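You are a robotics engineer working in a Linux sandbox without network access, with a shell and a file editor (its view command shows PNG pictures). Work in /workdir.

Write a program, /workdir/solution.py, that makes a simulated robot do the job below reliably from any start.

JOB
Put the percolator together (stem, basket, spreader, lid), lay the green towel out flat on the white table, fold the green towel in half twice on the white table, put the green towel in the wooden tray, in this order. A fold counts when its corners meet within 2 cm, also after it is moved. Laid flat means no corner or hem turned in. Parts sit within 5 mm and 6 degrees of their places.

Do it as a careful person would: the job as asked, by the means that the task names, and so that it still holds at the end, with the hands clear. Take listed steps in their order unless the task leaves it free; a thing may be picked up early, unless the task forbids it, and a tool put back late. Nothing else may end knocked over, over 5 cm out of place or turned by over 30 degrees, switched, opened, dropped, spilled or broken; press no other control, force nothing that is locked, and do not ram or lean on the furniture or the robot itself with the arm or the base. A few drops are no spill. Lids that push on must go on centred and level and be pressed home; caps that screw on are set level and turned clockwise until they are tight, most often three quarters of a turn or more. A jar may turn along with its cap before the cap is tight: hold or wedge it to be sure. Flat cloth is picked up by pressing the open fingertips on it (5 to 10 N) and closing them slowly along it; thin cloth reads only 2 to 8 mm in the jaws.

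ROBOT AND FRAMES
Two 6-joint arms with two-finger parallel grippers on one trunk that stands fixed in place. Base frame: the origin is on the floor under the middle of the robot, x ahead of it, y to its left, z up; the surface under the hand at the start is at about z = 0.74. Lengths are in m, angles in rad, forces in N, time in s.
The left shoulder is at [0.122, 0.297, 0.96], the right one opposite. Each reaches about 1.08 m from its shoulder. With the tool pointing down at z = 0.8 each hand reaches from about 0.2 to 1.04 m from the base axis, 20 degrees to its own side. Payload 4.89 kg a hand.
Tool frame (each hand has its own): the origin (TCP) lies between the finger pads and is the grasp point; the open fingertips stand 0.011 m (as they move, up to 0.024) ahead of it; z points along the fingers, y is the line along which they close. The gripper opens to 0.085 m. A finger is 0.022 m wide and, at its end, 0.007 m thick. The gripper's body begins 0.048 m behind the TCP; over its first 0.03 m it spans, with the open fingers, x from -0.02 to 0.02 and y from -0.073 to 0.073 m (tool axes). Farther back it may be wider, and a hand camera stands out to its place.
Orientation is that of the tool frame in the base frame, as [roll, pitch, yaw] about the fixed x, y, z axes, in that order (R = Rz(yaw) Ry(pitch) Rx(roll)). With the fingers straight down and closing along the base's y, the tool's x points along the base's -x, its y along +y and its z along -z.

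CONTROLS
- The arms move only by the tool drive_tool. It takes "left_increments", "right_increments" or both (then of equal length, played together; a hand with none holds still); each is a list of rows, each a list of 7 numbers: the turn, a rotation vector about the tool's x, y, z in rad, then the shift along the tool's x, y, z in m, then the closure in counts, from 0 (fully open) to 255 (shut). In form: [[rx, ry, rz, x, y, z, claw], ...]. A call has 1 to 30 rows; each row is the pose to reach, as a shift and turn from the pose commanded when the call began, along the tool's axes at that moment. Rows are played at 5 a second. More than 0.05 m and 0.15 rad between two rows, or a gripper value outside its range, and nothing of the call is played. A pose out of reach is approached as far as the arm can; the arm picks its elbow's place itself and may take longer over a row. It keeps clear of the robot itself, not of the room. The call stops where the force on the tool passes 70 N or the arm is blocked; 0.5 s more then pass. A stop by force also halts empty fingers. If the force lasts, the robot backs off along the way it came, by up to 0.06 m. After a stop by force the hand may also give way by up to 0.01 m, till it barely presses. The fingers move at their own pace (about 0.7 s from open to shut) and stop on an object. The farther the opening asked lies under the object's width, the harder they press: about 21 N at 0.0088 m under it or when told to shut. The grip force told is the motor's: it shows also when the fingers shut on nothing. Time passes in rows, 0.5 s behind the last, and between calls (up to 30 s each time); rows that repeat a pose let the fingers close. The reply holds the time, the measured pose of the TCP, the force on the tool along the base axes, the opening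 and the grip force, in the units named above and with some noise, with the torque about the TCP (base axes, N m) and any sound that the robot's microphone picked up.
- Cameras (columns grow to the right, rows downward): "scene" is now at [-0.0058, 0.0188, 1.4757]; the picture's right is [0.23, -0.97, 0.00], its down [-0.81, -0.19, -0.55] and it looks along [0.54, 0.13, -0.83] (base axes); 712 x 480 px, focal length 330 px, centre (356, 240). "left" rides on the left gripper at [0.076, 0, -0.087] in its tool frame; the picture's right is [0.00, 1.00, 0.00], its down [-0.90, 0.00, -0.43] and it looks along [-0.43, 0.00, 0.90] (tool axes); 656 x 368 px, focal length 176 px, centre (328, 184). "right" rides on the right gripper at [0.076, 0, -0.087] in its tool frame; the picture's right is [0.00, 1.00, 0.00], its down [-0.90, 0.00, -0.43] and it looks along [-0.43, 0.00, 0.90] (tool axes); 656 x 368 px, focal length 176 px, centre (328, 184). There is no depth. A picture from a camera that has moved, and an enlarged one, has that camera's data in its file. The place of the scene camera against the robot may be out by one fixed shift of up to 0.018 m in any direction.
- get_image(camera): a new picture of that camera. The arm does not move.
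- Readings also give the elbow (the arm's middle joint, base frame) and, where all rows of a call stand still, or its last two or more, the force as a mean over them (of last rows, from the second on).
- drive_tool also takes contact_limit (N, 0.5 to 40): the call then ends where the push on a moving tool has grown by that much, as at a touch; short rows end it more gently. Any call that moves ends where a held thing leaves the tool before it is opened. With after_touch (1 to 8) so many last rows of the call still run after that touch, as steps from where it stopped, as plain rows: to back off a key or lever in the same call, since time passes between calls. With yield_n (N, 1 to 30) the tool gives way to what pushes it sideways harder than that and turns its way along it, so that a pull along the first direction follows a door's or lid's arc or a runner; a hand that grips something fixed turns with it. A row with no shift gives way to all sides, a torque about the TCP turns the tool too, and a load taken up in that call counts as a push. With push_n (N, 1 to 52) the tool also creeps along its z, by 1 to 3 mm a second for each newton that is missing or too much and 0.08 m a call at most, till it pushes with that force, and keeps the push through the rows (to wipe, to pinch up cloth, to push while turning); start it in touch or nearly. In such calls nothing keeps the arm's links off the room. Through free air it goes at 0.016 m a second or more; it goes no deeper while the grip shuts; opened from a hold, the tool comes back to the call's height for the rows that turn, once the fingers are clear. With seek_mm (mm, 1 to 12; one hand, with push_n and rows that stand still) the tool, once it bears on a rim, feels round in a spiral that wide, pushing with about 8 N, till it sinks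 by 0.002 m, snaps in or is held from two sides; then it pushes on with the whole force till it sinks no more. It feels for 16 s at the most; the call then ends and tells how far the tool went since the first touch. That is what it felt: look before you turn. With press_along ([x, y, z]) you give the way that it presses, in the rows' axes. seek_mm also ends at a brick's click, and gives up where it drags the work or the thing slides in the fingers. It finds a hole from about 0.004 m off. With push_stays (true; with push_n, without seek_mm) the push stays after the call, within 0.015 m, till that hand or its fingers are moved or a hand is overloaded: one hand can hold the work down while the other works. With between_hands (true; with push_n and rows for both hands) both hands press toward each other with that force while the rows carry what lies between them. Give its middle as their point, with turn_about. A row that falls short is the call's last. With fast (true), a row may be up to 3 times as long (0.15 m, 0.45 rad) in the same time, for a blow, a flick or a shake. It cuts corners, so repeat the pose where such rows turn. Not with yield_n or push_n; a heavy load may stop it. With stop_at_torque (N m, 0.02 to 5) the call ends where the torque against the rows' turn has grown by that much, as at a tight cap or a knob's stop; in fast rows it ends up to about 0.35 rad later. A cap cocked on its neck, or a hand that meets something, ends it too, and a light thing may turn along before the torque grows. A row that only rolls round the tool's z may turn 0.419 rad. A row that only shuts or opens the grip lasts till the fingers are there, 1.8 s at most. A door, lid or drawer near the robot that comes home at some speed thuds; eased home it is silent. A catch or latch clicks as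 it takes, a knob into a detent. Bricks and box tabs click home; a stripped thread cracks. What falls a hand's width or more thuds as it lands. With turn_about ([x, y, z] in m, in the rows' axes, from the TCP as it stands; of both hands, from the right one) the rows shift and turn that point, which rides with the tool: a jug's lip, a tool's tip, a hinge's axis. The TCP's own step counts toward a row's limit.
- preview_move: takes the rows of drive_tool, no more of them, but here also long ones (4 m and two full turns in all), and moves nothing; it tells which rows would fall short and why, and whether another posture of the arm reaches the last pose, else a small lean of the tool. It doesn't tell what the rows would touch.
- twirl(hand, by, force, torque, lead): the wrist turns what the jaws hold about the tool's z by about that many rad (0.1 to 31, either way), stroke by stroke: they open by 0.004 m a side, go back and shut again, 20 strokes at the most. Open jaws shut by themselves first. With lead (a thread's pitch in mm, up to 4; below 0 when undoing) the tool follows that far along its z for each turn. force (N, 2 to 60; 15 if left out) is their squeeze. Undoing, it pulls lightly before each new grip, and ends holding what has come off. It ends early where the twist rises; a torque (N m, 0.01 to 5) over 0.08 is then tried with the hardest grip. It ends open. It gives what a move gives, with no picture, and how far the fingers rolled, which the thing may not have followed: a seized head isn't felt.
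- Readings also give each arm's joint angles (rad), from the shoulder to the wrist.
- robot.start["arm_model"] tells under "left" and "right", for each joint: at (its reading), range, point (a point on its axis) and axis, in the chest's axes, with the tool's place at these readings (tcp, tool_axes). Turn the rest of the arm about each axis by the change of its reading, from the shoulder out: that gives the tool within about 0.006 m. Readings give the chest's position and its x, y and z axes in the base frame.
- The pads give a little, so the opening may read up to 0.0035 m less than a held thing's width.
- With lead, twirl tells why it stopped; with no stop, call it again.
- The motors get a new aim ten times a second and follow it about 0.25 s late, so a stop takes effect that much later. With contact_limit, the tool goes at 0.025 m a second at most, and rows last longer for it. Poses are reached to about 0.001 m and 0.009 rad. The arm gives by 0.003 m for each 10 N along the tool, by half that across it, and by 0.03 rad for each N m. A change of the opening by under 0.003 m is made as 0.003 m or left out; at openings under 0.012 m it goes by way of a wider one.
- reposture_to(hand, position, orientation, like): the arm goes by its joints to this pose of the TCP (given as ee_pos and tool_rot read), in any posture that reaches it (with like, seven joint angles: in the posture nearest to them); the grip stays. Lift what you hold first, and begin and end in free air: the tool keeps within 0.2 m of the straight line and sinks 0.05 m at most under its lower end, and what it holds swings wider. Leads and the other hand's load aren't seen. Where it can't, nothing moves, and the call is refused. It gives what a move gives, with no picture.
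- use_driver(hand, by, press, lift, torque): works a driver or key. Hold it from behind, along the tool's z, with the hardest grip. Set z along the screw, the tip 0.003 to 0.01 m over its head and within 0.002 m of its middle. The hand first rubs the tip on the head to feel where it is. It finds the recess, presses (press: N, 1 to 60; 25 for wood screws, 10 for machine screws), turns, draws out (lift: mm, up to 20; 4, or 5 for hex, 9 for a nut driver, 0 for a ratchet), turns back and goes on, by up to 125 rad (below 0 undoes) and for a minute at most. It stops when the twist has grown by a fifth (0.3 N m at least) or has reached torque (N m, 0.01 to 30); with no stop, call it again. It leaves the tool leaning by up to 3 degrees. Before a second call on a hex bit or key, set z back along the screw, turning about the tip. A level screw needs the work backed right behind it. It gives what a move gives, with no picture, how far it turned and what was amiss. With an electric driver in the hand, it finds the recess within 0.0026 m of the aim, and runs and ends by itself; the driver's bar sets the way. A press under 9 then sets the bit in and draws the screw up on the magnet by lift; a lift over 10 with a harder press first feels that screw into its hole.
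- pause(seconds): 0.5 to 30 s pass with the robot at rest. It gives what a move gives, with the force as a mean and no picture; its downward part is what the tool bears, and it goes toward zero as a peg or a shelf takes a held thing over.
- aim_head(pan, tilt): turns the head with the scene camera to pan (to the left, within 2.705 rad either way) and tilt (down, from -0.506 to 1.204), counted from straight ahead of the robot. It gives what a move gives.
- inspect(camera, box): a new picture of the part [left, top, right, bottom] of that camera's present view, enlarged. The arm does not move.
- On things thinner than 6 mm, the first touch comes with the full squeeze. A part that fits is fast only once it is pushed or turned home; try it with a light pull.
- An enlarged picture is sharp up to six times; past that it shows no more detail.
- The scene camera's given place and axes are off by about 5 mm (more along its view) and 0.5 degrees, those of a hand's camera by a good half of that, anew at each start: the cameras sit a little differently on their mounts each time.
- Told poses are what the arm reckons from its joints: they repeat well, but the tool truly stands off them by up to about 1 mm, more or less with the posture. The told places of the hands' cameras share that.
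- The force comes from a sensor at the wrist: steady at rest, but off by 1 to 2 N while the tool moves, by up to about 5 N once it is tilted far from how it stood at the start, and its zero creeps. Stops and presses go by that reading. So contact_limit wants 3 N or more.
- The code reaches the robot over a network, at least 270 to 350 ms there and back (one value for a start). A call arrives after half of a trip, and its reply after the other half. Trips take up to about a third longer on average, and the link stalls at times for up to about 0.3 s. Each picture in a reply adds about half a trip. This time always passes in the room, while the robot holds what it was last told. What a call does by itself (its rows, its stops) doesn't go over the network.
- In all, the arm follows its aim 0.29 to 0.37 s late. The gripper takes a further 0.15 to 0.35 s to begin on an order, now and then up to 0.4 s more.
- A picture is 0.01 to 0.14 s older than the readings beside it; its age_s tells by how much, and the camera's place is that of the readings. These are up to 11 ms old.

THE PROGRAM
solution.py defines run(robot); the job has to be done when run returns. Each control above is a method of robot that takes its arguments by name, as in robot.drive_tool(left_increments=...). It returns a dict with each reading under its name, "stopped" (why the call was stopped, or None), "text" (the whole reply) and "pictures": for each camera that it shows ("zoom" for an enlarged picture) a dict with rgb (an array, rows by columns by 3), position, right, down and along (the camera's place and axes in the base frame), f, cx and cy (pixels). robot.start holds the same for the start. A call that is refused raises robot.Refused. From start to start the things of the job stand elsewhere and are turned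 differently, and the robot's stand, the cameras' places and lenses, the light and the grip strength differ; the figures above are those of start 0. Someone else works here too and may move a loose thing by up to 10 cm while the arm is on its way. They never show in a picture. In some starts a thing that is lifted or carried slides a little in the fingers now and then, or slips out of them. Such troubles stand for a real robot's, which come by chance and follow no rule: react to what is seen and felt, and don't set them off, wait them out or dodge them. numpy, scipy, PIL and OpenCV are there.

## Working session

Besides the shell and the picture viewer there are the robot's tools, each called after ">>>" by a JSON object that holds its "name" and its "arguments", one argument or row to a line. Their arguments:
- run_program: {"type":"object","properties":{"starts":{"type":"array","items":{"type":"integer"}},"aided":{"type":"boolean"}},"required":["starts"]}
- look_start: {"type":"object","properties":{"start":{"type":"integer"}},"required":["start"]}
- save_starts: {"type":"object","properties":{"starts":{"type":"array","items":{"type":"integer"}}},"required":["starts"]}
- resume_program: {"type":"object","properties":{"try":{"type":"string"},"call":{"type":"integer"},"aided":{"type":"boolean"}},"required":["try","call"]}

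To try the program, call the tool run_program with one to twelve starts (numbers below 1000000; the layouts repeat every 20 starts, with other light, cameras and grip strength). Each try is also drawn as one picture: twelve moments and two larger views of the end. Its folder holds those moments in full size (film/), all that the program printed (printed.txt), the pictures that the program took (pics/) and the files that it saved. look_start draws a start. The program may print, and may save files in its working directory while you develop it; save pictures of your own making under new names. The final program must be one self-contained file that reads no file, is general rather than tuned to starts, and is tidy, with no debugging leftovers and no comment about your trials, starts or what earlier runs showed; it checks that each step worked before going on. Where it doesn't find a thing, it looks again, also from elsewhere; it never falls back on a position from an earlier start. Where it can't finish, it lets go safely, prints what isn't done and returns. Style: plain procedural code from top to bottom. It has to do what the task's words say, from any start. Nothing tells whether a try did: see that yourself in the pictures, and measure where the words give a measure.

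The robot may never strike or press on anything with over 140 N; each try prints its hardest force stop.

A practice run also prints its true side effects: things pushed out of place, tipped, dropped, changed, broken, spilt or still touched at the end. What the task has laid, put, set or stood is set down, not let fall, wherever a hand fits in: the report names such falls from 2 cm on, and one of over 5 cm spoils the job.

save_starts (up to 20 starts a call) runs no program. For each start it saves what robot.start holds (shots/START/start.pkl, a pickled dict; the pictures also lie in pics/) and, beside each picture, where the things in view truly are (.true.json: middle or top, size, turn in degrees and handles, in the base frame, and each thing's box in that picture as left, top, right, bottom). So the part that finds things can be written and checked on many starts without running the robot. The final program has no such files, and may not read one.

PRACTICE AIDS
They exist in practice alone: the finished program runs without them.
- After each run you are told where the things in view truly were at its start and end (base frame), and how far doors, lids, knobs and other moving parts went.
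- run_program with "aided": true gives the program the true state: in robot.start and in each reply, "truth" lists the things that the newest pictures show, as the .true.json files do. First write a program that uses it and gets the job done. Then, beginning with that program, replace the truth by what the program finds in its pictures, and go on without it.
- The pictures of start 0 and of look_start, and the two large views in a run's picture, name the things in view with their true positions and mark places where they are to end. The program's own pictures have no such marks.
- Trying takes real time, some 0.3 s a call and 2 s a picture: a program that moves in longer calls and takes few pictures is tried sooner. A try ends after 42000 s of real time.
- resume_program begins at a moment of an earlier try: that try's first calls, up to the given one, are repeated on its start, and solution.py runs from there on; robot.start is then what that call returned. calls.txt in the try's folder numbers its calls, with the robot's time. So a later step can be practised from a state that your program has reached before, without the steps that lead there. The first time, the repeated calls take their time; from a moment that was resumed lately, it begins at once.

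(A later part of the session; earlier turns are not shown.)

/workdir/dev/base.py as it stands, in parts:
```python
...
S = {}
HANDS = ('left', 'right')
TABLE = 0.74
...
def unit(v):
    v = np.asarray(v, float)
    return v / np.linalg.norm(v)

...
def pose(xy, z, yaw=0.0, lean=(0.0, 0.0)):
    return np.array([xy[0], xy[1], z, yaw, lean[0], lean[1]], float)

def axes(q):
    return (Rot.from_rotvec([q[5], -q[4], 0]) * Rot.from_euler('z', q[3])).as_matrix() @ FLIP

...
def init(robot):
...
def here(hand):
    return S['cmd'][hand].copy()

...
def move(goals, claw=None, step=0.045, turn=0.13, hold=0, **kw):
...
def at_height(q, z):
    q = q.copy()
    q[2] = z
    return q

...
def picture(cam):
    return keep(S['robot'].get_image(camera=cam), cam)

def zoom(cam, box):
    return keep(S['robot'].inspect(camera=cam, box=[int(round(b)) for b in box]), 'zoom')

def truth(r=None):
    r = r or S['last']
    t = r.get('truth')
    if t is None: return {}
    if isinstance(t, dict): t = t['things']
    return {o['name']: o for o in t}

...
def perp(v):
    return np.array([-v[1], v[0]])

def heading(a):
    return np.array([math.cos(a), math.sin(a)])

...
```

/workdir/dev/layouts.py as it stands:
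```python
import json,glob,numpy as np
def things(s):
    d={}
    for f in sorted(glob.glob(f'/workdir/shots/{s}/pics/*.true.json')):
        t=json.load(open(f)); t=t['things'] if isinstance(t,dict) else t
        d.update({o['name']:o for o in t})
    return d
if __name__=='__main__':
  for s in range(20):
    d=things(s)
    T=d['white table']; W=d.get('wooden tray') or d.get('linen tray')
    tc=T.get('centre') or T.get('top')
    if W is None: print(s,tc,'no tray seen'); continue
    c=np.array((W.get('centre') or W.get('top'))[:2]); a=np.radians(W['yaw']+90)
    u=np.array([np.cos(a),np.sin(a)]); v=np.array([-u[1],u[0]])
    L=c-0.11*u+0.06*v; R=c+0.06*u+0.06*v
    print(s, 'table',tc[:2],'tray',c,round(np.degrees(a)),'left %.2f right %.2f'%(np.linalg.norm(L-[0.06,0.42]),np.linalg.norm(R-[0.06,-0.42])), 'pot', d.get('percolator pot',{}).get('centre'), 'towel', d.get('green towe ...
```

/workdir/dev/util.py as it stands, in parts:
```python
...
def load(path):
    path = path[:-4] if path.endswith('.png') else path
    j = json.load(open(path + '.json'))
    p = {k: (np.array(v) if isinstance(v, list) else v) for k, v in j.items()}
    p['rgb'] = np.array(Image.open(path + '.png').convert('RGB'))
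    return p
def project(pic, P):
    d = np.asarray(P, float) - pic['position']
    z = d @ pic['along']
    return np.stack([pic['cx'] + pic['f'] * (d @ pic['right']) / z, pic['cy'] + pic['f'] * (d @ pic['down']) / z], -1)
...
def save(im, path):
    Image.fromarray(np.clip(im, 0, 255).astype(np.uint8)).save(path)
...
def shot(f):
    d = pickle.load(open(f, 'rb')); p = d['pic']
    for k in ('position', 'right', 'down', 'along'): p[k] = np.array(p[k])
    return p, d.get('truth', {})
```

View /workdir/tmp/a.png

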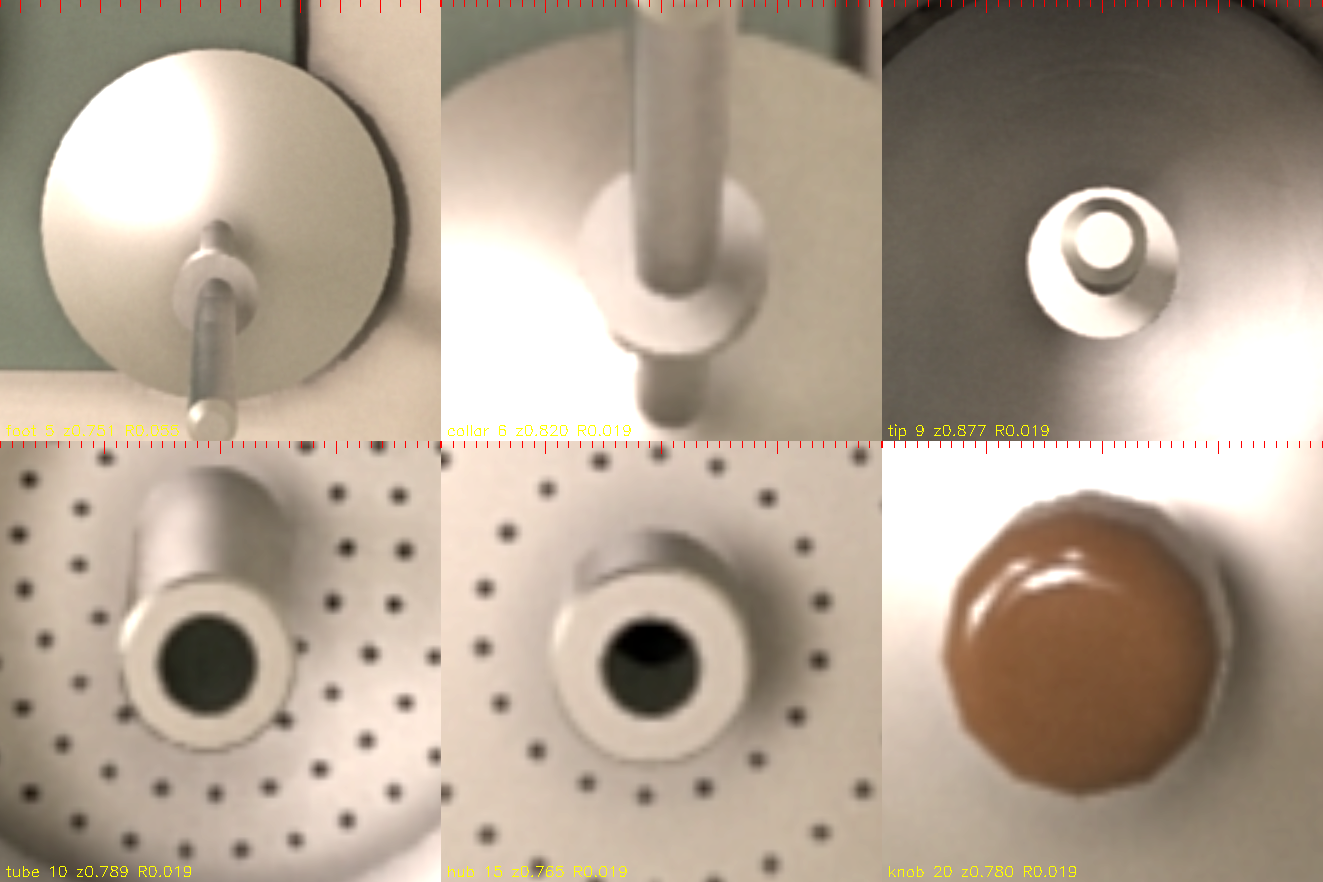

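```bash
cd /workdir; cat > dev/parts.py <<'E'
from scipy.optimize import least_squares

# The circular edges of each part, as (radius, height over its base)
RINGS = {'pot': [(0.0495, 0.13), (0.0455, 0.13)],
         'stem': [(0.044, 0.002), (0.008, 0.07), (0.0035, 0.123)],
         'basket': [(0.0395, 0.04), (0.0363, 0.04), (0.0075, 0.04), (0.0043, 0.04)],
         'spreader': [(0.0415, 0.002), (0.0085, 0.016), (0.0043, 0.016)],
         'lid': [(0.0515, 0.006), (0.012, 0.031)]}


def remounted(pic, mount):
    """The picture with its camera shifted and turned by a correction given in the camera's own axes."""
    A = np.array([pic['right'], pic['down'], pic['along']]).T
    right, down, along = (A @ Rot.from_rotvec(mount[3:]).as_matrix()).T
    return dict(pic, position=pic['position'] + A @ mount[:3], right=right, down=down, along=along)


def axis_of(place):
    """A part's place is [x, y, z of its base, slope of its axis toward x, toward y]."""
    return unit([place[3], place[4], 1.0])


def ring_points(rings, place, every=0.004):
    """Points on a part's circular edges, and their tangents."""
    up = axis_of(place)
    u = unit(np.cross([0, 1, 0], up))
    v = np.cross(up, u)
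    points, tangents = [], []
    for k, (radius, height) in enumerate(rings):
        a = np.linspace(0, 2 * np.pi, int(16 + 2 * np.pi * round(radius, 2) / every), endpoint=False)[:, None]
        points.append(place[:3] + height * up + radius * (np.cos(a) * u + np.sin(a) * v))
        tangents.append(np.cos(a) * v - np.sin(a) * u)
    return np.concatenate(points), np.concatenate(tangents)


def outline(pic, points, tangents):
    """Where such points lie in a picture, and the edges' normals there."""
    uv = project(pic, points)
    t = project(pic, points + 1e-4 * tangents) - uv
    return uv, np.stack([t[..., 1], -t[..., 0]], -1) / np.linalg.norm(t, axis=-1, keepdims=True)


def sample(image, uv):
    uv = np.asarray(uv - 0.5, np.float32)
    return cv2.remap(image, uv[..., 0], uv[..., 1], cv2.INTER_LINEAR, borderMode=cv2.BORDER_CONSTANT, borderValue=0)


def gradients(pic):
    if 'gx' not in pic:
        tone = np.log(cv2.GaussianBlur(pic['rgb'].astype(np.float32), (0, 0), 0.9) + 40)
        pic['gx'], pic['gy'] = [cv2.Sobel(tone, cv2.CV_32F, dx, 1 - dx, scale=1 / 8) for dx in (1, 0)]
    return pic['gx'], pic['gy']


def nearest_edges(pic, uv, normals, reach):
    """How far along its normal each point's edge lies, and whether one is there."""
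    t = np.arange(-reach - 1, reach + 1.01, 0.5)
    at = uv[:, None] + t[None, :, None] * normals[:, None]
    gx, gy = [sample(g, at) for g in gradients(pic)]
    nx, ny = normals[:, 0, None, None], normals[:, 1, None, None]
    across, along = np.linalg.norm(gx * nx + gy * ny, axis=2), np.linalg.norm(gy * nx - gx * ny, axis=2)
    a, b, c = across[:, :-2], across[:, 1:-1], across[:, 2:]
    peak = (b >= a) & (b > c) & (b > 0.012) & (along[:, 1:-1] < 0.5 * b)
    worth = peak * np.minimum(b, 0.06) * np.exp(-(t[1:-1] / (reach + 1)) ** 2)
    i, k = np.arange(len(uv)), worth.argmax(1)
    a, b, c = a[i, k], b[i, k], c[i, k]
    return t[k + 1] + 0.25 * (c - a) / np.maximum(2 * b - a - c, 1e-6), peak[i, k]


def fit_part(rings, pics, place, free, reaches=(5, 3, 2, 2), mount=None):
    """Lays a part's circles onto the edges in the pictures. free: how far each number of the place may be out.
    With mount, the camera's mounting is fitted too. Gives the place, the share of points on an edge, and the mounting."""
    x0 = np.concatenate([place, np.zeros(6)])
    slack = np.concatenate([free, mount if mount is not None else np.zeros(6)]) + 1e-9
    x = x0.copy()
    for reach in reaches:
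        points, tangents = ring_points(rings, x[:5])
        marks = []
        for pic in pics:
            gradients(pic)
            uv, normals = outline(remounted(pic, x[5:]), points, tangents)
            off, found = nearest_edges(pic, uv, normals, reach)
            marks.append((found, (uv + off[:, None] * normals)[found], normals[found]))

        def misses(y):
            points = ring_points(rings, (x0 + y * slack)[:5])[0]
            gaps = [((project(remounted(pic, y[5:] * slack[5:]), points[found]) - uv) * normals).sum(1) for pic, (found, uv, normals) in zip(pics, marks)]
            return np.concatenate(gaps + [0.5 * y])
        best = least_squares(misses, (x - x0) / slack, loss='cauchy', f_scale=0.3 * reach, max_nfev=15)
        x = x0 + best.x * slack
    return x[:5], (np.abs(best.fun[:-11]) < 0.9).sum() / (len(points) * len(pics)), x[5:]
E
cat > dev/test_parts.py <<'E'
import sys; sys.path.insert(0,'/workdir/dev')
exec(open('/workdir/dev/base.py').read())
exec(open('/workdir/dev/parts.py').read())
from util import shot, save
np.set_printoptions(precision=4, suppress=True, linewidth=200)
def overlay(pic, rings, place, size=300):
    uv=project(pic, ring_points(rings, place)[0]); c=(uv.min(0)+uv.max(0))/2; R=(uv.max(0)-uv.min(0)).max()*0.62; s=size/(2*R)
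    M=np.array([[s,0,size/2-s*(c[0]-0.5)],[0,s,size/2-s*(c[1]-0.5)]])
    im=cv2.warpAffine(pic['rgb'],M,(size,size),flags=cv2.INTER_CUBIC)
    for q in (uv-c)*s+size/2: cv2.circle(im,(int(round(q[0]*8)),int(round(q[1]*8))),6,(255,0,0),-1,cv2.LINE_AA,3)
    return im
def free_rings(rings,pics,place,fix=0):
    """fit each ring on its own, radius and height free"""
    for r,h in rings:
        x=np.array([0,0,r,h])
        for reach in (4,3,2):
            P,T=ring_points([(r,h)],place); 
            def pts(x):
                up=axis_of(place); c=place[:3]+h*up
                return c+[x[0],x[1],0]+(x[3]-h)*up+(P-c)*x[2]/r
            marks=[]
            for pic in pics:
                uv,n=outline(pic,pts(x),T); off,f=nearest_edges(pic,uv,n,reach); marks.append((f,(uv+off[:,None]*n)[f],n[f]))
            b=least_squares(lambda x:np.concatenate([((project(p,pts(x)[f])-uv)*n).sum(1) for p,(f,uv,n) in zip(pics,marks)]),x,loss='cauchy',f_scale=0.6,x_scale=1e-3); x=b.x
        print('    ring',(r,h),'->',x*1000,'inl %.2f'%((abs(b.fun)<0.9).sum()/len(P)/len(pics)))
if __name__=='__main__':
    L=lambda *ns:[shot('runs/037_start0/shot%03d.pkl'%n)[0] for n in ns]
    pics=L(1,2,3,4,9)
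    pl,q,m=fit_part(RINGS['pot'],pics,np.array([0.537,0.486,0.749,0,0]),[0.01,0.01,0,0,0],(8,5,3,2,2),[0.003]*3+[0.005]*3)
    print(pl,q,m)
    pics=[remounted(p,m) for p in pics]; free_rings(RINGS['pot'],pics,pl)
    ims=[overlay(pics[1],RINGS['pot'],pl)]
    for name,ns,g in (('stem',(5,6),[0.611,0.65,0.749,0,0]),('basket',(10,11),[0.445,0.648,0.749,0,0]),('spreader',(15,16),[0.333,0.6,0.749,0,0]),('lid',(20,21),[0.339,0.405,0.747,0,-0.14])):
        pics=[remounted(p,m) for p in L(*ns)]
        t0=time.time()
        pl,q,_=fit_part(RINGS[name],pics,np.array(g),[0.01,0.01,0,0,0] if name!='lid' else [0.01,0.01,0.005,0.1,0.1]); print(name,pl,q,time.time()-t0)
        free_rings(RINGS[name],pics,pl); ims.append(overlay(pics[0],RINGS[name],pl))
    save(np.hstack(ims),'tmp/a.png')
E
python3 dev/test_parts.py
```

```text
[ 0.5354  0.4852  0.749  -0.     -0.    ] 0.5393617021276595 [ 0.0017  0.0021 -0.0022  0.007  -0.0016 -0.0152]
    ring (0.0495, 0.13) -> [ -0.0008  -0.0012  49.3679 130.0118] inl 0.57
    ring (0.0455, 0.13) -> [  0.0196   0.0566  45.6185 129.9617] inl 0.60
stem [0.6113 0.6501 0.749  0.     0.    ] 0.424 0.06569790840148926
    ring (0.044, 0.002) -> [-0.1044  0.1506 43.9934  3.6527] inl 0.67
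    ring (0.008, 0.07) -> [-0.3267  0.4038  6.7258 72.1636] inl 0.29
    ring (0.0035, 0.123) -> [  0.0822   0.0902   3.836  122.3967] inl 0.81
basket [ 0.445   0.6481  0.749   0.     -0.    ] 0.4605911330049261 0.0715932846069336
    ring (0.0395, 0.04) -> [ 0.1849  0.1678 39.6235 40.8629] inl 0.80
    ring (0.0363, 0.04) -> [ 0.1566  0.1322 36.8327 41.1372] inl 0.79
    ring (0.0075, 0.04) -> [ 0.1902  0.0357  7.1869 40.6304] inl 0.74
    ring (0.0043, 0.04) -> [ 0.1296  0.0627  4.1138 41.2378] inl 1.00
spreader [0.3331 0.6003 0.749  0.     0.    ] 0.604 0.05803704261779785
    ring (0.0415, 0.002) -> [ 0.1322  0.1012 41.5653  3.6119] inl 0.76
    ring (0.0085, 0.016) -> [ 0.1112  0.104   8.2238 16.2185] inl 0.81
    ring (0.0043, 0.016) -> [ 0.0515  0.0425  3.9305 17.7498] inl 0.97
lid [ 0.3388  0.4056  0.7479 -0.0146 -0.1433] 0.528 0.07340526580810547
    ring (0.0515, 0.006) -> [ 0.1108  0.3407 50.2852  8.4931] inl 0.73
    ring (0.012, 0.031) -> [ 0.2249  0.2095 12.2861 31.7307] inl 0.73
```

View /workdir/tmp/a.png

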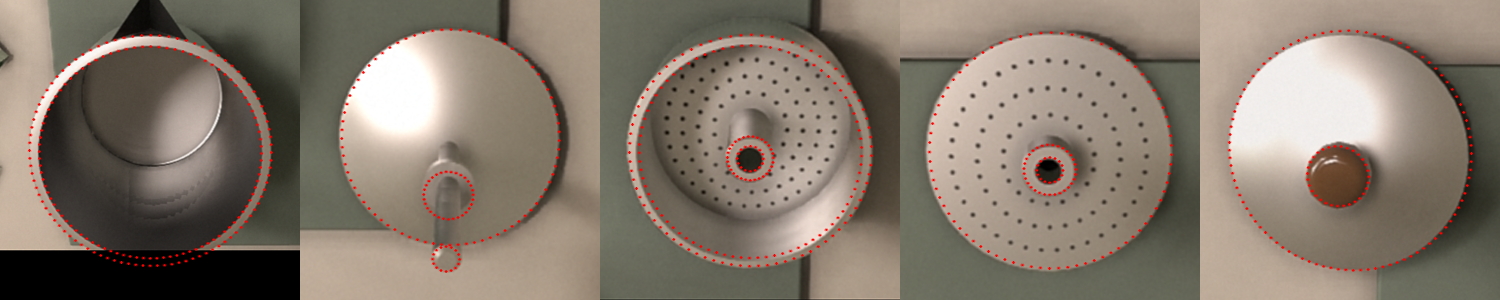

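```bash
cd /workdir; cat > tmp/q.py <<'E'
import pickle,numpy as np
for s in range(20):
    r=pickle.load(open(f'shots/{s}/start.pkl','rb'))
    print(s,np.round(r['left_ee_pos'],2),np.round(r['left_tool_rot'],1),np.round(r['right_ee_pos'],2),np.round(r['right_tool_rot'],1),r['pictures']['left']['f'],r['pictures']['right']['f'],r['pictures']['left']['rgb'].shape[:2],r['pictures']['left']['cx'],r['pictures']['left']['cy'])
E
python3 tmp/q.py
cat > dev/t19.py <<'E'
def run(robot):
    init(robot)
    T = truth(robot.start)
    move({h: at_height(here(h), 1.15) for h in HANDS})
    move({'left': pose((0.47, 0.35), 1.2, 0), 'right': pose((0.47, -0.2), 1.2, 0)}, claw=0)
    picture('left')
    picture('right')
    c = np.array(T['draining board']['centre'][:2]) if 'draining board' in T else np.array(S['seen']['draining board']['centre'][:2])
    for d, yaw in (((-0.06, -0.05), 0), ((0.12, -0.05), 0), ((0.0, -0.06), math.pi / 2)):
        move({'left': pose(c + d, 1.08, yaw)})
        zoom('left', [150, 0, 506, 200])
E
cat dev/base.py dev/t19.py > solution.py
```

```text
0 [0.42 0.45 1.04] [-3.1  0.  -3.1] [0.56 0.04 1.05] [ 3.1  0.  -3.1] 175.9 175.9 (368, 656) 328.0 184.0
1 [0.52 0.33 1.1 ] [-3.1  0.  -3.1] [ 0.53 -0.17  1.05] [-3.1  0.  -3.1] 175.9 175.9 (368, 656) 328.0 184.0
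2 [0.48 0.38 1.14] [-3.1  0.  -3.1] [0.47 0.01 1.1 ] [ 3.1  0.  -3.1] 175.9 175.9 (368, 656) 328.0 184.0
3 [0.52 0.53 1.13] [ 3.1  0.  -3.1] [0.56 0.03 1.06] [-3.1  0.   3.1] 175.9 175.9 (368, 656) 328.0 184.0
4 [0.65 0.43 1.04] [ 3.1  0.  -3.1] [ 0.55 -0.08  1.08] [-3.1  0.  -3.1] 175.9 175.9 (368, 656) 328.0 184.0
5 [0.59 0.48 1.1 ] [-3.1  0.  -3.1] [ 0.55 -0.1   1.13] [ 3.1  0.  -3.1] 175.9 175.9 (368, 656) 328.0 184.0
6 [0.53 0.48 1.08] [3.1 0.  3.1] [0.56 0.   1.09] [ 3.1  0.  -3.1] 175.9 175.9 (368, 656) 328.0 184.0
7 [0.53 0.58 1.05] [3.1 0.  3.1] [ 0.56 -0.04  1.06] [-3.1  0.  -3.1] 175.9 175.9 (368, 656) 328.0 184.0
8 [0.41 0.45 1.06] [-3.1  0.   3.1] [ 0.56 -0.05  1.08] [ 3.1  0.  -3.1] 175.9 175.9 (368, 656) 328.0 184.0
9 [0.55 0.45 1.08] [-3.1  0.  -3.1] [ 0.56 -0.05  1.04] [-3.1  0.  -3.1] 175.9 175.9 (368, 656) 328.0 184.0
10 [0.54 0.47 1.14] [-3.1  0.   3.1] [ 0.56 -0.02  1.05] [-3.1  0.  -3.1] 175.9 175.9 (368, 656) 328.0 184.0
11 [0.5  0.38 1.07] [ 3.1  0.  -3.1] [ 0.47 -0.01  1.14] [-3.1  0.  -3.1] 175.9 175.9 (368, 656) 328.0 184.0
12 [0.59 0.51 1.13] [-3.1 -0.  -3.1] [ 0.55 -0.1   1.09] [3.1 0.  3.1] 175.9 175.9 (368, 656) 328.0 184.0
13 [0.57 0.52 1.12] [ 3.1  0.  -3.1] [ 0.56 -0.03  1.09] [ 3.1  0.  -3.1] 175.9 175.9 (368, 656) 328.0 184.0
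14 [0.6  0.42 1.04] [ 3.1  0.  -3.1] [ 0.47 -0.09  1.15] [-3.1  0.   3.1] 175.9 175.9 (368, 656) 328.0 184.0
15 [0.54 0.35 1.04] [-3.1  0.  -3.1] [ 0.47 -0.07  1.13] [ 3.1  0.  -3.1] 175.9 175.9 (368, 656) 328.0 184.0
16 [0.49 0.49 1.08] [3.1 0.  3.1] [ 0.56 -0.01  1.06] [-3.1  0.   3.1] 175.9 175.9 (368, 656) 328.0 184.0
17 [0.61 0.48 1.1 ] [3.1 0.  3.1] [ 0.56 -0.03  1.08] [-3.1  0.  -3.1] 175.9 175.9 (368, 656) 328.0 184.0
18 [0.53 0.32 1.09] [-3.1 -0.   3.1] [ 0.55 -0.09  1.06] [-3.1  0.   3.1] 175.9 175.9 (368, 656) 328.0 184.0
19 [0.63 0.48 1.14] [-3.1 -0.  -3.1] [ 0.55 -0.11  1.12] [-3.1  0.  -3.1] 175.9 175.9 (368, 656) 328.0 184.0
```

>>> {"name": "run_program", "arguments": {
  "starts": [1,6,9,12,16,18],
  "aided": true
}}

```text
start 1: the program ran to its end; ended at 13 s after 10 calls; force stops 0; side effects: none; picture: runs/038_start1/film.png
truly, at the start (base frame, m): pump stem middle [0.67, 0.492, 0.808], turned -123.0 degrees; coffee basket middle [0.478, 0.463, 0.769], turned -90.0 degrees; spreader disc middle [0.357, 0.5, 0.757], turned -170.0 degrees; percolator lid middle [0.368, 0.299, 0.767], turned -168.0 degrees; green towel middle [0.541, 0.105, 0.757], its own corners [[0.518, 0.231, 0.741], [0.453, 0.134, 0.741], [0.621, 0.044, 0.741], [0.587, 0.223, 0.741]], 31% lying open; white table top [0.675, -0.005, 0.74], turned -90.0 degrees; linen tray top [0.532, -0.443, 0.745], turned -90.0 degrees; percolator pot middle [0.546, 0.335, 0.814], turned -90.0 degrees; draining board middle [0.475, 0.395, 0.744], turned -90.0 degrees; wooden tray middle [0.532, -0.443, 0.754], turned -90.0 degrees
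truly, at the end (base frame, m): pump stem middle [0.67, 0.492, 0.808], turned -123.0 degrees; coffee basket middle [0.478, 0.463, 0.769], turned -90.0 degrees; spreader disc middle [0.357, 0.5, 0.757], turned -170.0 degrees; percolator lid middle [0.368, 0.299, 0.767], turned -168.0 degrees; green towel middle [0.541, 0.105, 0.757], its own corners [[0.518, 0.231, 0.741], [0.453, 0.134, 0.741], [0.621, 0.044, 0.741], [0.587, 0.223, 0.741]], 31% lying open; white table top [0.675, -0.005, 0.74], turned -90.0 degrees; linen tray top [0.532, -0.443, 0.745], turned -90.0 degrees; percolator pot middle [0.546, 0.335, 0.814], turned -90.0 degrees; draining board middle [0.475, 0.395, 0.744], turned -90.0 degrees

start 6: the program ran to its end; ended at 14 s after 10 calls; force stops 0; side effects: none; picture: runs/038_start6/film.png
truly, at the start (base frame, m): pump stem middle [0.697, 0.618, 0.811], turned -133.0 degrees; coffee basket middle [0.531, 0.682, 0.767], turned 149.0 degrees; spreader disc middle [0.408, 0.672, 0.757], turned -102.0 degrees; percolator lid middle [0.372, 0.437, 0.765], turned -134.0 degrees; green towel middle [0.591, 0.255, 0.757], its own corners [[0.567, 0.382, 0.741], [0.503, 0.284, 0.741], [0.671, 0.194, 0.741], [0.637, 0.373, 0.741]], 31% lying open; white table top [0.725, 0.145, 0.74], turned -90.0 degrees; linen tray top [0.528, -0.253, 0.745], turned -115.0 degrees; percolator pot middle [0.595, 0.485, 0.814], turned -90.0 degrees; draining board middle [0.525, 0.545, 0.744], turned -90.0 degrees; wooden tray middle [0.528, -0.253, 0.754], turned -115.0 degrees
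truly, at the end (base frame, m): pump stem middle [0.697, 0.618, 0.811], turned -133.0 degrees; coffee basket middle [0.531, 0.682, 0.767], turned 149.0 degrees; spreader disc middle [0.408, 0.672, 0.757], turned -102.0 degrees; percolator lid middle [0.372, 0.437, 0.765], turned -134.0 degrees; green towel middle [0.591, 0.255, 0.757], its own corners [[0.567, 0.382, 0.741], [0.503, 0.284, 0.741], [0.671, 0.194, 0.741], [0.637, 0.373, 0.741]], 31% lying open; white table top [0.725, 0.145, 0.74], turned -90.0 degrees; linen tray top [0.528, -0.253, 0.745], turned -115.0 degrees; percolator pot middle [0.595, 0.485, 0.814], turned -90.0 degrees; draining board middle [0.525, 0.545, 0.744], turned -90.0 degrees

start 9: the program ran to its end; ended at 13 s after 10 calls; force stops 0; side effects: none; picture: runs/038_start9/film.png
truly, at the start (base frame, m): pump stem middle [0.684, 0.534, 0.811], turned 102.0 degrees; coffee basket middle [0.578, 0.513, 0.769], turned -90.0 degrees; spreader disc middle [0.442, 0.568, 0.757], turned -47.0 degrees; percolator lid middle [0.447, 0.302, 0.765], turned 103.0 degrees; green towel middle [0.641, 0.155, 0.757], its own corners [[0.618, 0.281, 0.741], [0.553, 0.184, 0.741], [0.721, 0.094, 0.741], [0.687, 0.273, 0.741]], 31% lying open; white table top [0.775, 0.045, 0.74], turned -90.0 degrees; linen tray top [0.638, -0.388, 0.745], turned -91.0 degrees; percolator pot middle [0.646, 0.385, 0.814], turned -90.0 degrees; draining board middle [0.575, 0.445, 0.744], turned -90.0 degrees
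truly, at the end (base frame, m): pump stem middle [0.684, 0.534, 0.811], turned 102.0 degrees; coffee basket middle [0.578, 0.513, 0.769], turned -90.0 degrees; spreader disc middle [0.442, 0.568, 0.757], turned -47.0 degrees; percolator lid middle [0.447, 0.302, 0.765], turned 103.0 degrees; green towel middle [0.641, 0.155, 0.757], its own corners [[0.618, 0.281, 0.741], [0.553, 0.184, 0.741], [0.721, 0.094, 0.741], [0.687, 0.273, 0.741]], 31% lying open; white table top [0.775, 0.045, 0.74], turned -90.0 degrees; linen tray top [0.638, -0.388, 0.745], turned -91.0 degrees; percolator pot middle [0.646, 0.385, 0.814], turned -90.0 degrees; draining board middle [0.575, 0.445, 0.744], turned -90.0 degrees

start 12: the program ran to its end; ended at 13 s after 10 calls; force stops 0; side effects: none; picture: runs/038_start12/film.png
truly, at the start (base frame, m): pump stem middle [0.611, 0.521, 0.811], turned 158.0 degrees; coffee basket middle [0.482, 0.582, 0.767], turned 80.0 degrees; spreader disc middle [0.314, 0.514, 0.757], turned -69.0 degrees; percolator lid middle [0.376, 0.305, 0.765], turned -97.0 degrees; green towel middle [0.541, 0.155, 0.757], its own corners [[0.517, 0.282, 0.741], [0.453, 0.184, 0.741], [0.621, 0.094, 0.741], [0.587, 0.273, 0.741]], 31% lying open; white table top [0.675, 0.045, 0.74], turned -90.0 degrees; linen tray top [0.484, -0.352, 0.745], turned -97.0 degrees; percolator pot middle [0.545, 0.385, 0.814], turned -90.0 degrees; draining board middle [0.475, 0.445, 0.744], turned -90.0 degrees; wooden tray middle [0.484, -0.352, 0.754], turned -97.0 degrees
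truly, at the end (base frame, m): pump stem middle [0.611, 0.521, 0.811], turned 158.0 degrees; coffee basket middle [0.482, 0.582, 0.767], turned 80.0 degrees; spreader disc middle [0.314, 0.514, 0.757], turned -69.0 degrees; percolator lid middle [0.376, 0.305, 0.765], turned -97.0 degrees; green towel middle [0.541, 0.155, 0.757], its own corners [[0.517, 0.282, 0.741], [0.453, 0.184, 0.741], [0.621, 0.094, 0.741], [0.587, 0.273, 0.741]], 31% lying open; white table top [0.675, 0.045, 0.74], turned -90.0 degrees; linen tray top [0.484, -0.352, 0.745], turned -97.0 degrees; percolator pot middle [0.545, 0.385, 0.814], turned -90.0 degrees; draining board middle [0.475, 0.445, 0.744], turned -90.0 degrees

start 16: the program ran to its end; ended at 16 s after 10 calls; force stops 0; side effects: none; picture: runs/038_start16/film.png
truly, at the start (base frame, m): pump stem middle [0.719, 0.608, 0.809], turned 80.0 degrees; coffee basket middle [0.535, 0.616, 0.769], turned -96.0 degrees; spreader disc middle [0.379, 0.624, 0.756], turned 160.0 degrees; percolator lid middle [0.416, 0.391, 0.767], turned -164.0 degrees; green towel middle [0.591, 0.205, 0.757], its own corners [[0.568, 0.331, 0.741], [0.503, 0.234, 0.741], [0.671, 0.144, 0.741], [0.637, 0.323, 0.741]], 31% lying open; white table top [0.725, 0.095, 0.74], turned -90.0 degrees; linen tray top [0.625, -0.33, 0.745], turned -101.0 degrees; percolator pot middle [0.596, 0.435, 0.814], turned -90.0 degrees; draining board middle [0.525, 0.495, 0.744], turned -90.0 degrees
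truly, at the end (base frame, m): pump stem middle [0.719, 0.608, 0.809], turned 80.0 degrees; coffee basket middle [0.535, 0.616, 0.769], turned -96.0 degrees; spreader disc middle [0.379, 0.624, 0.756], turned 160.0 degrees; percolator lid middle [0.416, 0.391, 0.767], turned -164.0 degrees; green towel middle [0.591, 0.205, 0.757], its own corners [[0.568, 0.331, 0.741], [0.503, 0.234, 0.741], [0.671, 0.144, 0.741], [0.637, 0.323, 0.741]], 31% lying open; white table top [0.725, 0.095, 0.74], turned -90.0 degrees; linen tray top [0.625, -0.33, 0.745], turned -101.0 degrees; percolator pot middle [0.596, 0.435, 0.814], turned -90.0 degrees; draining board middle [0.525, 0.495, 0.744], turned -90.0 degrees

start 18: the program ran to its end; ended at 12 s after 10 calls; force stops 0; side effects: none; picture: runs/038_start18/film.png
truly, at the start (base frame, m): pump stem middle [0.687, 0.534, 0.809], turned 48.0 degrees; coffee basket middle [0.543, 0.45, 0.769], turned 179.0 degrees; spreader disc middle [0.424, 0.511, 0.757], turned -7.0 degrees; percolator lid middle [0.395, 0.353, 0.767], turned 2.0 degrees; green towel middle [0.591, 0.105, 0.757], its own corners [[0.568, 0.231, 0.741], [0.503, 0.134, 0.741], [0.671, 0.044, 0.741], [0.637, 0.223, 0.741]], 31% lying open; white table top [0.725, -0.005, 0.74], turned -90.0 degrees; linen tray top [0.627, -0.396, 0.745], turned -75.0 degrees; percolator pot middle [0.596, 0.335, 0.814], turned -90.0 degrees; draining board middle [0.525, 0.395, 0.744], turned -90.0 degrees; wooden tray middle [0.627, -0.396, 0.754], turned -75.0 degrees
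truly, at the end (base frame, m): pump stem middle [0.687, 0.534, 0.809], turned 48.0 degrees; coffee basket middle [0.543, 0.45, 0.769], turned 179.0 degrees; spreader disc middle [0.424, 0.511, 0.757], turned -7.0 degrees; percolator lid middle [0.395, 0.353, 0.767], turned 2.0 degrees; green towel middle [0.591, 0.105, 0.757], its own corners [[0.568, 0.231, 0.741], [0.503, 0.134, 0.741], [0.671, 0.044, 0.741], [0.637, 0.223, 0.741]], 31% lying open; white table top [0.725, -0.005, 0.74], turned -90.0 degrees; linen tray top [0.627, -0.396, 0.745], turned -75.0 degrees; percolator pot middle [0.596, 0.335, 0.814], turned -90.0 degrees; draining board middle [0.525, 0.395, 0.744], turned -90.0 degrees
```

```bash
cd /workdir; cat > dev/survey.py <<'E'
from scipy.signal import fftconvolve

TABLE_SIZE, BOARD_SIZE, TRAY_SIZE = (0.8, 1.25), (0.35, 0.25), (0.3, 0.225)
BOARD, TRAY_RIM = TABLE + 0.009, TABLE + 0.028


def open_view(pic, uv):
    """Which of these picture points lie in the picture and clear of the hand's own open fingers."""
    h, w = pic['rgb'].shape[:2]
    side, down = np.abs(uv[..., 0] - pic['cx']) / pic['f'], (uv[..., 1] - pic['cy']) / pic['f']
    hand = (down > 0.1) & (side < 0.55 + 1.25 * (down - 0.1)) & ((side > 0.27) | (down > 0.53))
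    return (uv[..., 0] > 1) & (uv[..., 0] < w - 1) & (uv[..., 1] > 1) & (uv[..., 1] < h - 1) & ~hand


def plan_view(pic, middle, size, cell, z=TABLE + 0.002, turn=0.0):
    """A hand's picture laid onto a level plane: rows run along heading(turn), columns across it."""
    u, v = heading(turn), perp(heading(turn))
    a, b = [(np.arange(n) - (n - 1) / 2) * cell for n in np.round(np.array(size) / cell).astype(int)]
    xy = middle + a[:, None, None] * u + b[None, :, None] * v
    points = np.dstack([xy, np.full(xy.shape[:2], z)])
    uv = np.clip(project(pic, points), -9, 9999)
    seen = open_view(pic, uv) & ((points - pic['position']) @ pic['along'] > 0.02)
    shrink = pic['f'] * cell / abs(pic['position'][2] - z)
    return sample(cv2.GaussianBlur(pic['rgb'].astype(np.float32), (0, 0), max(0.4, 0.4 * shrink)), uv), seen, xy


def edge_map(pics, middle, size, cell, z):
    """The edges on a level plane, each as a complex number that turns twice as fast as the edge does."""
    total = count = 0
    for pic in pics:
        rgb, seen, xy = plan_view(pic, middle, size, cell, z)
        tone = np.log(rgb + 40)
        g = (cv2.Sobel(tone, cv2.CV_32F, 0, 1) + 1j * cv2.Sobel(tone, cv2.CV_32F, 1, 0)) / 8
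        seen = cv2.erode(seen.astype(np.uint8), np.ones((5, 5)))
        total = total + seen * (g * g).sum(2) / ((np.abs(g) ** 2).sum(2) + 0.03 ** 2)
        count = count + seen
    return total / np.maximum(count, 0.6 * len(pics)), xy


def shape_score(edges, cell, points, normals):
    """For every cell, how well an outline centred there lies on the edges."""
    n = np.ceil(np.abs(points).max(0) / cell).astype(int) + 3
    kernel = np.zeros(2 * n + 1, complex)
    np.add.at(kernel, tuple((np.round(points / cell).astype(int) + n).T), (normals @ [1, -1j]) ** 2 / len(points))
    kernel = cv2.GaussianBlur(kernel.real, (0, 0), 0.7) + 1j * cv2.GaussianBlur(kernel.imag, (0, 0), 0.7)
    return fftconvolve(edges, kernel[::-1, ::-1], 'same').real


def find_rectangle(edges, xy, size, turns, allowed=True):
    """The best place and turn for a rectangle of this size, and how well it fits."""
    cell = xy[1, 0, 0] - xy[0, 0, 0]
    t = np.linspace(-1, 1, 200)[:, None]
    best = {'score': -1.0}
    for turn in turns:
        u, v = heading(turn), perp(heading(turn))
        sides = [(s * a * la / 2 + t * b * lb / 2, a + 0 * t) for a, b, la, lb in ((u, v, *size), (v, u, *size[::-1])) for s in (1, -1)]
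        score = shape_score(edges, cell, *[np.concatenate(part) for part in zip(*sides)]) * allowed
        if score.max() > best['score']:
            best = {'score': score.max(), 'at': xy.reshape(-1, 2)[score.argmax()], 'turn': turn, 'size': np.array(size)}
    return best


def inset(box, xy):
    """How far points lie inside a rectangle; below zero outside it."""
    u = heading(box['turn'])
    d = np.asarray(xy) - box['at']
    return np.minimum(box['size'][0] / 2 - np.abs(d @ u), box['size'][1] / 2 - np.abs(d @ perp(u)))


def find_parts(pics, middle, size):
    """For each part of the percolator, its likeliest places on the table, best first."""
    cell, found = 0.002, {}
    a = np.linspace(0, 2 * np.pi, 180, endpoint=False)
    round_ = np.stack([np.cos(a), np.sin(a)], 1)
    for name, rings in RINGS.items():
        score = 0
        for (radius, height), weight in zip((rings[0], rings[-1]), (0.7, 0.3)):
            edges, xy = edge_map(pics, middle, size, cell, BOARD + height)
            score = score + weight * cv2.dilate(shape_score(edges, cell, radius * round_, round_), np.ones((3, 3)))
        score *= inset(S['table'], xy) > 0
        found[name] = []
        for _ in range(4):
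            at = xy.reshape(-1, 2)[score.argmax()]
            found[name].append((score.max(), at))
            score[np.linalg.norm(xy - at, axis=2) < 0.04] = 0
    return found
E
cat > dev/test_survey.py <<'E'
exec(open('/workdir/dev/test_parts.py').read().split("if __name__")[0])
exec(open('/workdir/dev/survey.py').read())
from layouts import things
import glob
NAMES={'pot':'percolator pot','stem':'pump stem','basket':'coffee basket','spreader':'spreader disc','lid':'percolator lid'}
ims=[]
for d in sorted(glob.glob('runs/038_start*')):
    s=int(d.split('start')[1]); T=things(s%20)
    P=[shot(d+'/shot%03d.pkl'%n)[0] for n in range(1,6)]
    t0=time.time()
    e,xy=edge_map(P[:2],np.array([0.7,0.1]),(1.4,2.0),0.005,TABLE)
    tb=S['table']=find_rectangle(e,xy,TABLE_SIZE,np.radians(np.arange(-6,6.1,1)))
    e,xy=edge_map(P[:2],tb['at'],TABLE_SIZE,0.004,BOARD)
    bd=find_rectangle(e,xy,BOARD_SIZE,np.radians(np.arange(-90,90,3)))
    e,xy=edge_map(P[:2],tb['at'],TABLE_SIZE,0.004,TRAY_RIM)
    tr=find_rectangle(e,xy,TRAY_SIZE,np.radians(np.arange(-90,90,3)))
    tc=np.array((T['white table'].get('top') or T['white table']['centre'])[:2]); W=T.get('wooden tray') or T['linen tray']
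    print(s,'table %.2f'%tb['score'],tb['at']-tc,round(math.degrees(tb['turn'])),'board %.2f'%bd['score'],bd['at']-tc-[-0.2,0.4],round(math.degrees(bd['turn'])),'tray %.2f'%tr['score'],tr['at']-(W.get('centre') or W['top'])[:2],round(math.degrees(tr['turn'])-W['yaw']-90),'%.1fs'%(time.time()-t0))
    t0=time.time(); F=find_parts(P[2:],bd['at'],(0.65,0.55))
    o='   '
    for n,c in F.items():
        tt=np.array(T[NAMES[n]]['centre'][:2])-([0.0105,0] if n=='pot' else 0)
        o+=n+' '+' '.join('%.2f/%d'%(sc,1000*np.linalg.norm(at-tt)) for sc,at in c[:2])+' | '
    print(o,'%.1fs'%(time.time()-t0))
    rgb,seen,_=plan_view(P[0],np.array([0.7,0.1]),(1.1,1.6),0.005); r2,s2,_=plan_view(P[1],np.array([0.7,0.1]),(1.1,1.6),0.005)
    ims.append(np.vstack([rgb*np.where(seen,1,0.5)[...,None],r2*np.where(s2,1,0.5)[...,None]]))
save(np.hstack(ims[:4]),'tmp/a.png')
E
python3 dev/test_survey.py
```

```text
1 table 0.50 [-0.0075 -0.0075] 0 board 0.53 [ 0.0825 -0.8215] 0 tray 0.88 [-0.0025 -0.0035] 0 0.8s
   pot 0.00/1078 0.00/1078 | stem 0.00/1269 0.00/1269 | basket 0.00/1188 0.00/1188 | spreader 0.00/1206 0.00/1206 | lid 0.00/1008 0.00/1008 |  0.5s
12 table 0.54 [-0.0025  0.0025] 0 board 0.53 [-0.0085 -0.8035] -6 tray 0.83 [0.0025 0.0015] 1 0.6s
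   pot 0.00/1090 0.00/1090 | stem 0.00/1245 0.00/1245 | basket 0.00/1261 0.00/1261 | spreader 0.00/1159 0.00/1159 | lid 0.00/966 0.00/966 |  0.5s
16 table 0.51 [-0.0125  0.0225] 0 board 0.57 [ 0.0855 -0.8075] -12 tray 0.72 [-0.0065  0.0255] -1 0.7s
   pot 0.00/1064 0.00/1064 | stem 0.00/1270 0.00/1270 | basket 0.00/1227 0.00/1227 | spreader 0.00/1214 0.00/1214 | lid 0.00/986 0.00/986 |  0.5s
18 table 0.36 [-0.0125  0.0225] 0 board 0.60 [-0.0585  0.0485] -90 tray 0.73 [-0.0045 -0.0045] 0 0.7s
   pot 0.72/3 0.32/100 | stem 0.42/158 0.36/269 | basket 0.63/6 0.35/135 | spreader 0.47/6 0.43/130 | lid 0.65/5 0.34/179 |  0.4s
6 table 0.32 [-0.0125  0.0125] 0 board 0.57 [-0.0025 -0.7775] -24 tray 0.81 [-0.0015  0.0005] 1 0.6s
   pot 0.00/1063 0.00/1063 | stem 0.00/625 0.00/580 | basket 0.00/1234 0.00/1234 | spreader 0.00/667 0.00/688 | lid 0.00/463 0.00/503 |  0.4s
9 table 0.37 [-0.0125  0.0075] 0 board 0.57 [ 0.0535 -0.8265] 0 tray 0.81 [-0.0015 -0.0015] 1 0.7s
   pot 0.00/1091 0.00/1091 | stem 0.00/1248 0.00/1248 | basket 0.00/1200 0.00/1200 | spreader 0.00/1231 0.00/1231 | lid 0.00/968 0.00/968 |  0.5s
```

View /workdir/tmp/a.png

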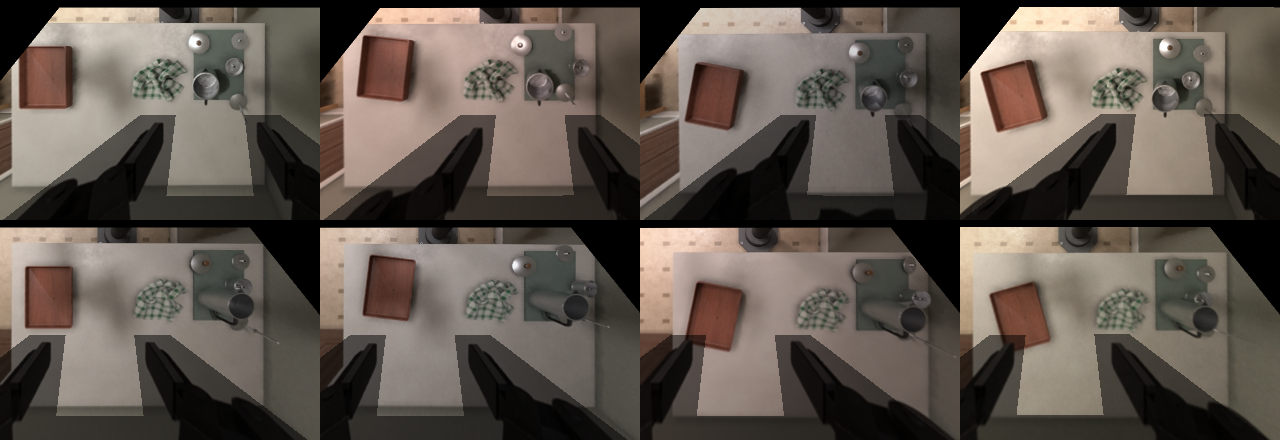

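```bash
cd /workdir; python3 - <<'E'
s=open('dev/survey.py').read()
a=s.index('def edge_map'); b=s.index('def shape_score')
s=s[:a]+'''def mosaic(pics, middle, size, cell, z):
    """Maps of a level plane, mostly from the camera that looks most straight down: its edges, each as a complex
    number that turns twice as fast as the edge does, and how much greener than red it is beside the table."""
    edges = tint = count = 0
    for pic in pics:
        rgb, seen, xy = plan_view(pic, middle, size, cell, z)
        tone = np.log(rgb + 40)
        g = (cv2.Sobel(tone, cv2.CV_32F, 0, 1) + 1j * cv2.Sobel(tone, cv2.CV_32F, 1, 0)) / 8
        slant = np.linalg.norm(xy - pic['position'][:2], axis=2) / (pic['position'][2] - z)
        weight = cv2.erode(seen.astype(np.uint8), np.ones((5, 5))) / (1 + slant ** 2) ** 2
        hue = tone[..., 1] - tone[..., 0]
        edges = edges + weight * (g * g).sum(2) / ((np.abs(g) ** 2).sum(2) + 0.03 ** 2)
        tint = tint + weight * (hue - np.median(hue[seen]) if seen.any() else 0)
        count = count + weight
    return edges / (count + 0.02), tint / (count + 0.02), xy


'''+s[b:]
s=s.replace('def find_rectangle(edges, xy, size, turns, allowed=True):','def find_rectangle(edges, xy, size, turns, filled=None):')
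s=s.replace('''zip(*sides)]) * allowed
''','''zip(*sides)])
        if filled is not None:
            area = inset({'at': xy.mean((0, 1)), 'turn': turn, 'size': size}, xy) > 0
            score = (score + fftconvolve(filled, area / area.sum(), 'same')) / 2
''')
s=s.replace('edges, xy = edge_map(','edges, _, xy = mosaic(')
s=s.replace("for (radius, height), weight in zip((rings[0], rings[-1]), (0.7, 0.3)):","for (radius, height), weight in zip((rings[0], rings[-1]), (0.9, 0) if name == 'stem' else (0.7, 0.3)):")
open('dev/survey.py','w').write(s)
s=open('dev/test_survey.py').read()
s=s.replace('e,xy=edge_map','e,g,xy=mosaic').replace("BOARD_SIZE,np.radians(np.arange(-90,90,3))","BOARD_SIZE,np.radians(np.arange(-90,90,3)),g>0.04").replace("TRAY_SIZE,np.radians(np.arange(-90,90,3))","TRAY_SIZE,np.radians(np.arange(-90,90,3)),g<-0.1")
s=s.replace("    rgb,seen,_=plan","    ims.append(plan_view(P[3],bd['at'],(0.65,0.55),0.002)[0]);continue\n    rgb,seen,_=plan").replace('ims[:4]','ims').replace('c[:2])+','c[:3])+')
open('dev/test_survey.py','w').write(s)
E
python3 dev/test_survey.py
```

```text
1 table 0.47 [-0.0075 -0.0075] 0 board 0.59 [-0.0015 -0.0015] 0 tray 0.93 [-0.0025  0.0005] 0 1.3s
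   pot 0.82/2 0.31/103 0.30/209 | stem 0.56/314 0.54/193 0.49/15 | basket 0.74/4 0.57/126 0.35/163 | spreader 0.60/2 0.47/119 0.43/212 | lid 0.75/4 0.39/195 0.37/203 |  0.5s
12 table 0.54 [-0.0025  0.0025] 0 board 0.65 [-0.0005  0.0005] 0 tray 0.88 [0.0025 0.0055] 1 1.3s
   pot 0.80/0 0.27/214 0.25/117 | stem 0.60/325 0.59/300 0.56/2 | basket 0.56/2 0.48/299 0.47/184 | spreader 0.58/220 0.57/1 0.40/198 | lid 0.74/2 0.36/201 0.35/227 |  0.5s
16 table 0.48 [-0.0125  0.0275] 0 board 0.59 [-0.0025  0.0055] 0 tray 0.82 [-0.0065  0.0065] -1 1.4s
   pot 0.66/5 0.26/251 0.25/162 | stem 0.53/342 0.50/190 0.36/18 | basket 0.60/2 0.55/158 0.30/156 | spreader 0.60/3 0.45/151 0.35/243 | lid 0.61/3 0.37/224 0.34/185 |  0.6s
18 table 0.35 [-0.0125  0.0225] 0 board 0.66 [-0.0065 -0.0035] 0 tray 0.85 [-0.0045  0.0035] 0 1.4s
   pot 0.72/3 0.37/101 0.26/121 | stem 0.51/269 0.50/158 0.47/19 | basket 0.64/6 0.50/135 0.37/136 | spreader 0.53/8 0.42/130 0.34/254 | lid 0.64/7 0.33/177 0.33/211 |  0.5s
6 table 0.33 [-0.0125  0.0125] 0 board 0.59 [-0.0065  0.0025] 0 tray 0.90 [0.0025 0.0045] 1 1.3s
   pot 0.77/4 0.28/215 0.27/237 | stem 0.58/299 0.49/381 0.37/196 | basket 0.59/9 0.53/133 0.42/294 | spreader 0.64/7 0.50/247 0.45/129 | lid 0.65/4 0.36/225 0.35/235 |  0.5s
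9 table 0.35 [-0.0075  0.0075] 0 board 0.59 [-0.0015  0.0015] 0 tray 0.89 [-0.0005  0.0025] -2 1.3s
   pot 0.82/2 0.30/103 0.28/93 | stem 0.61/335 0.58/2 0.55/104 | basket 0.71/2 0.55/143 0.44/247 | spreader 0.55/271 0.55/1 0.50/141 | lid 0.79/1 0.39/260 0.38/251 |  0.5s
```

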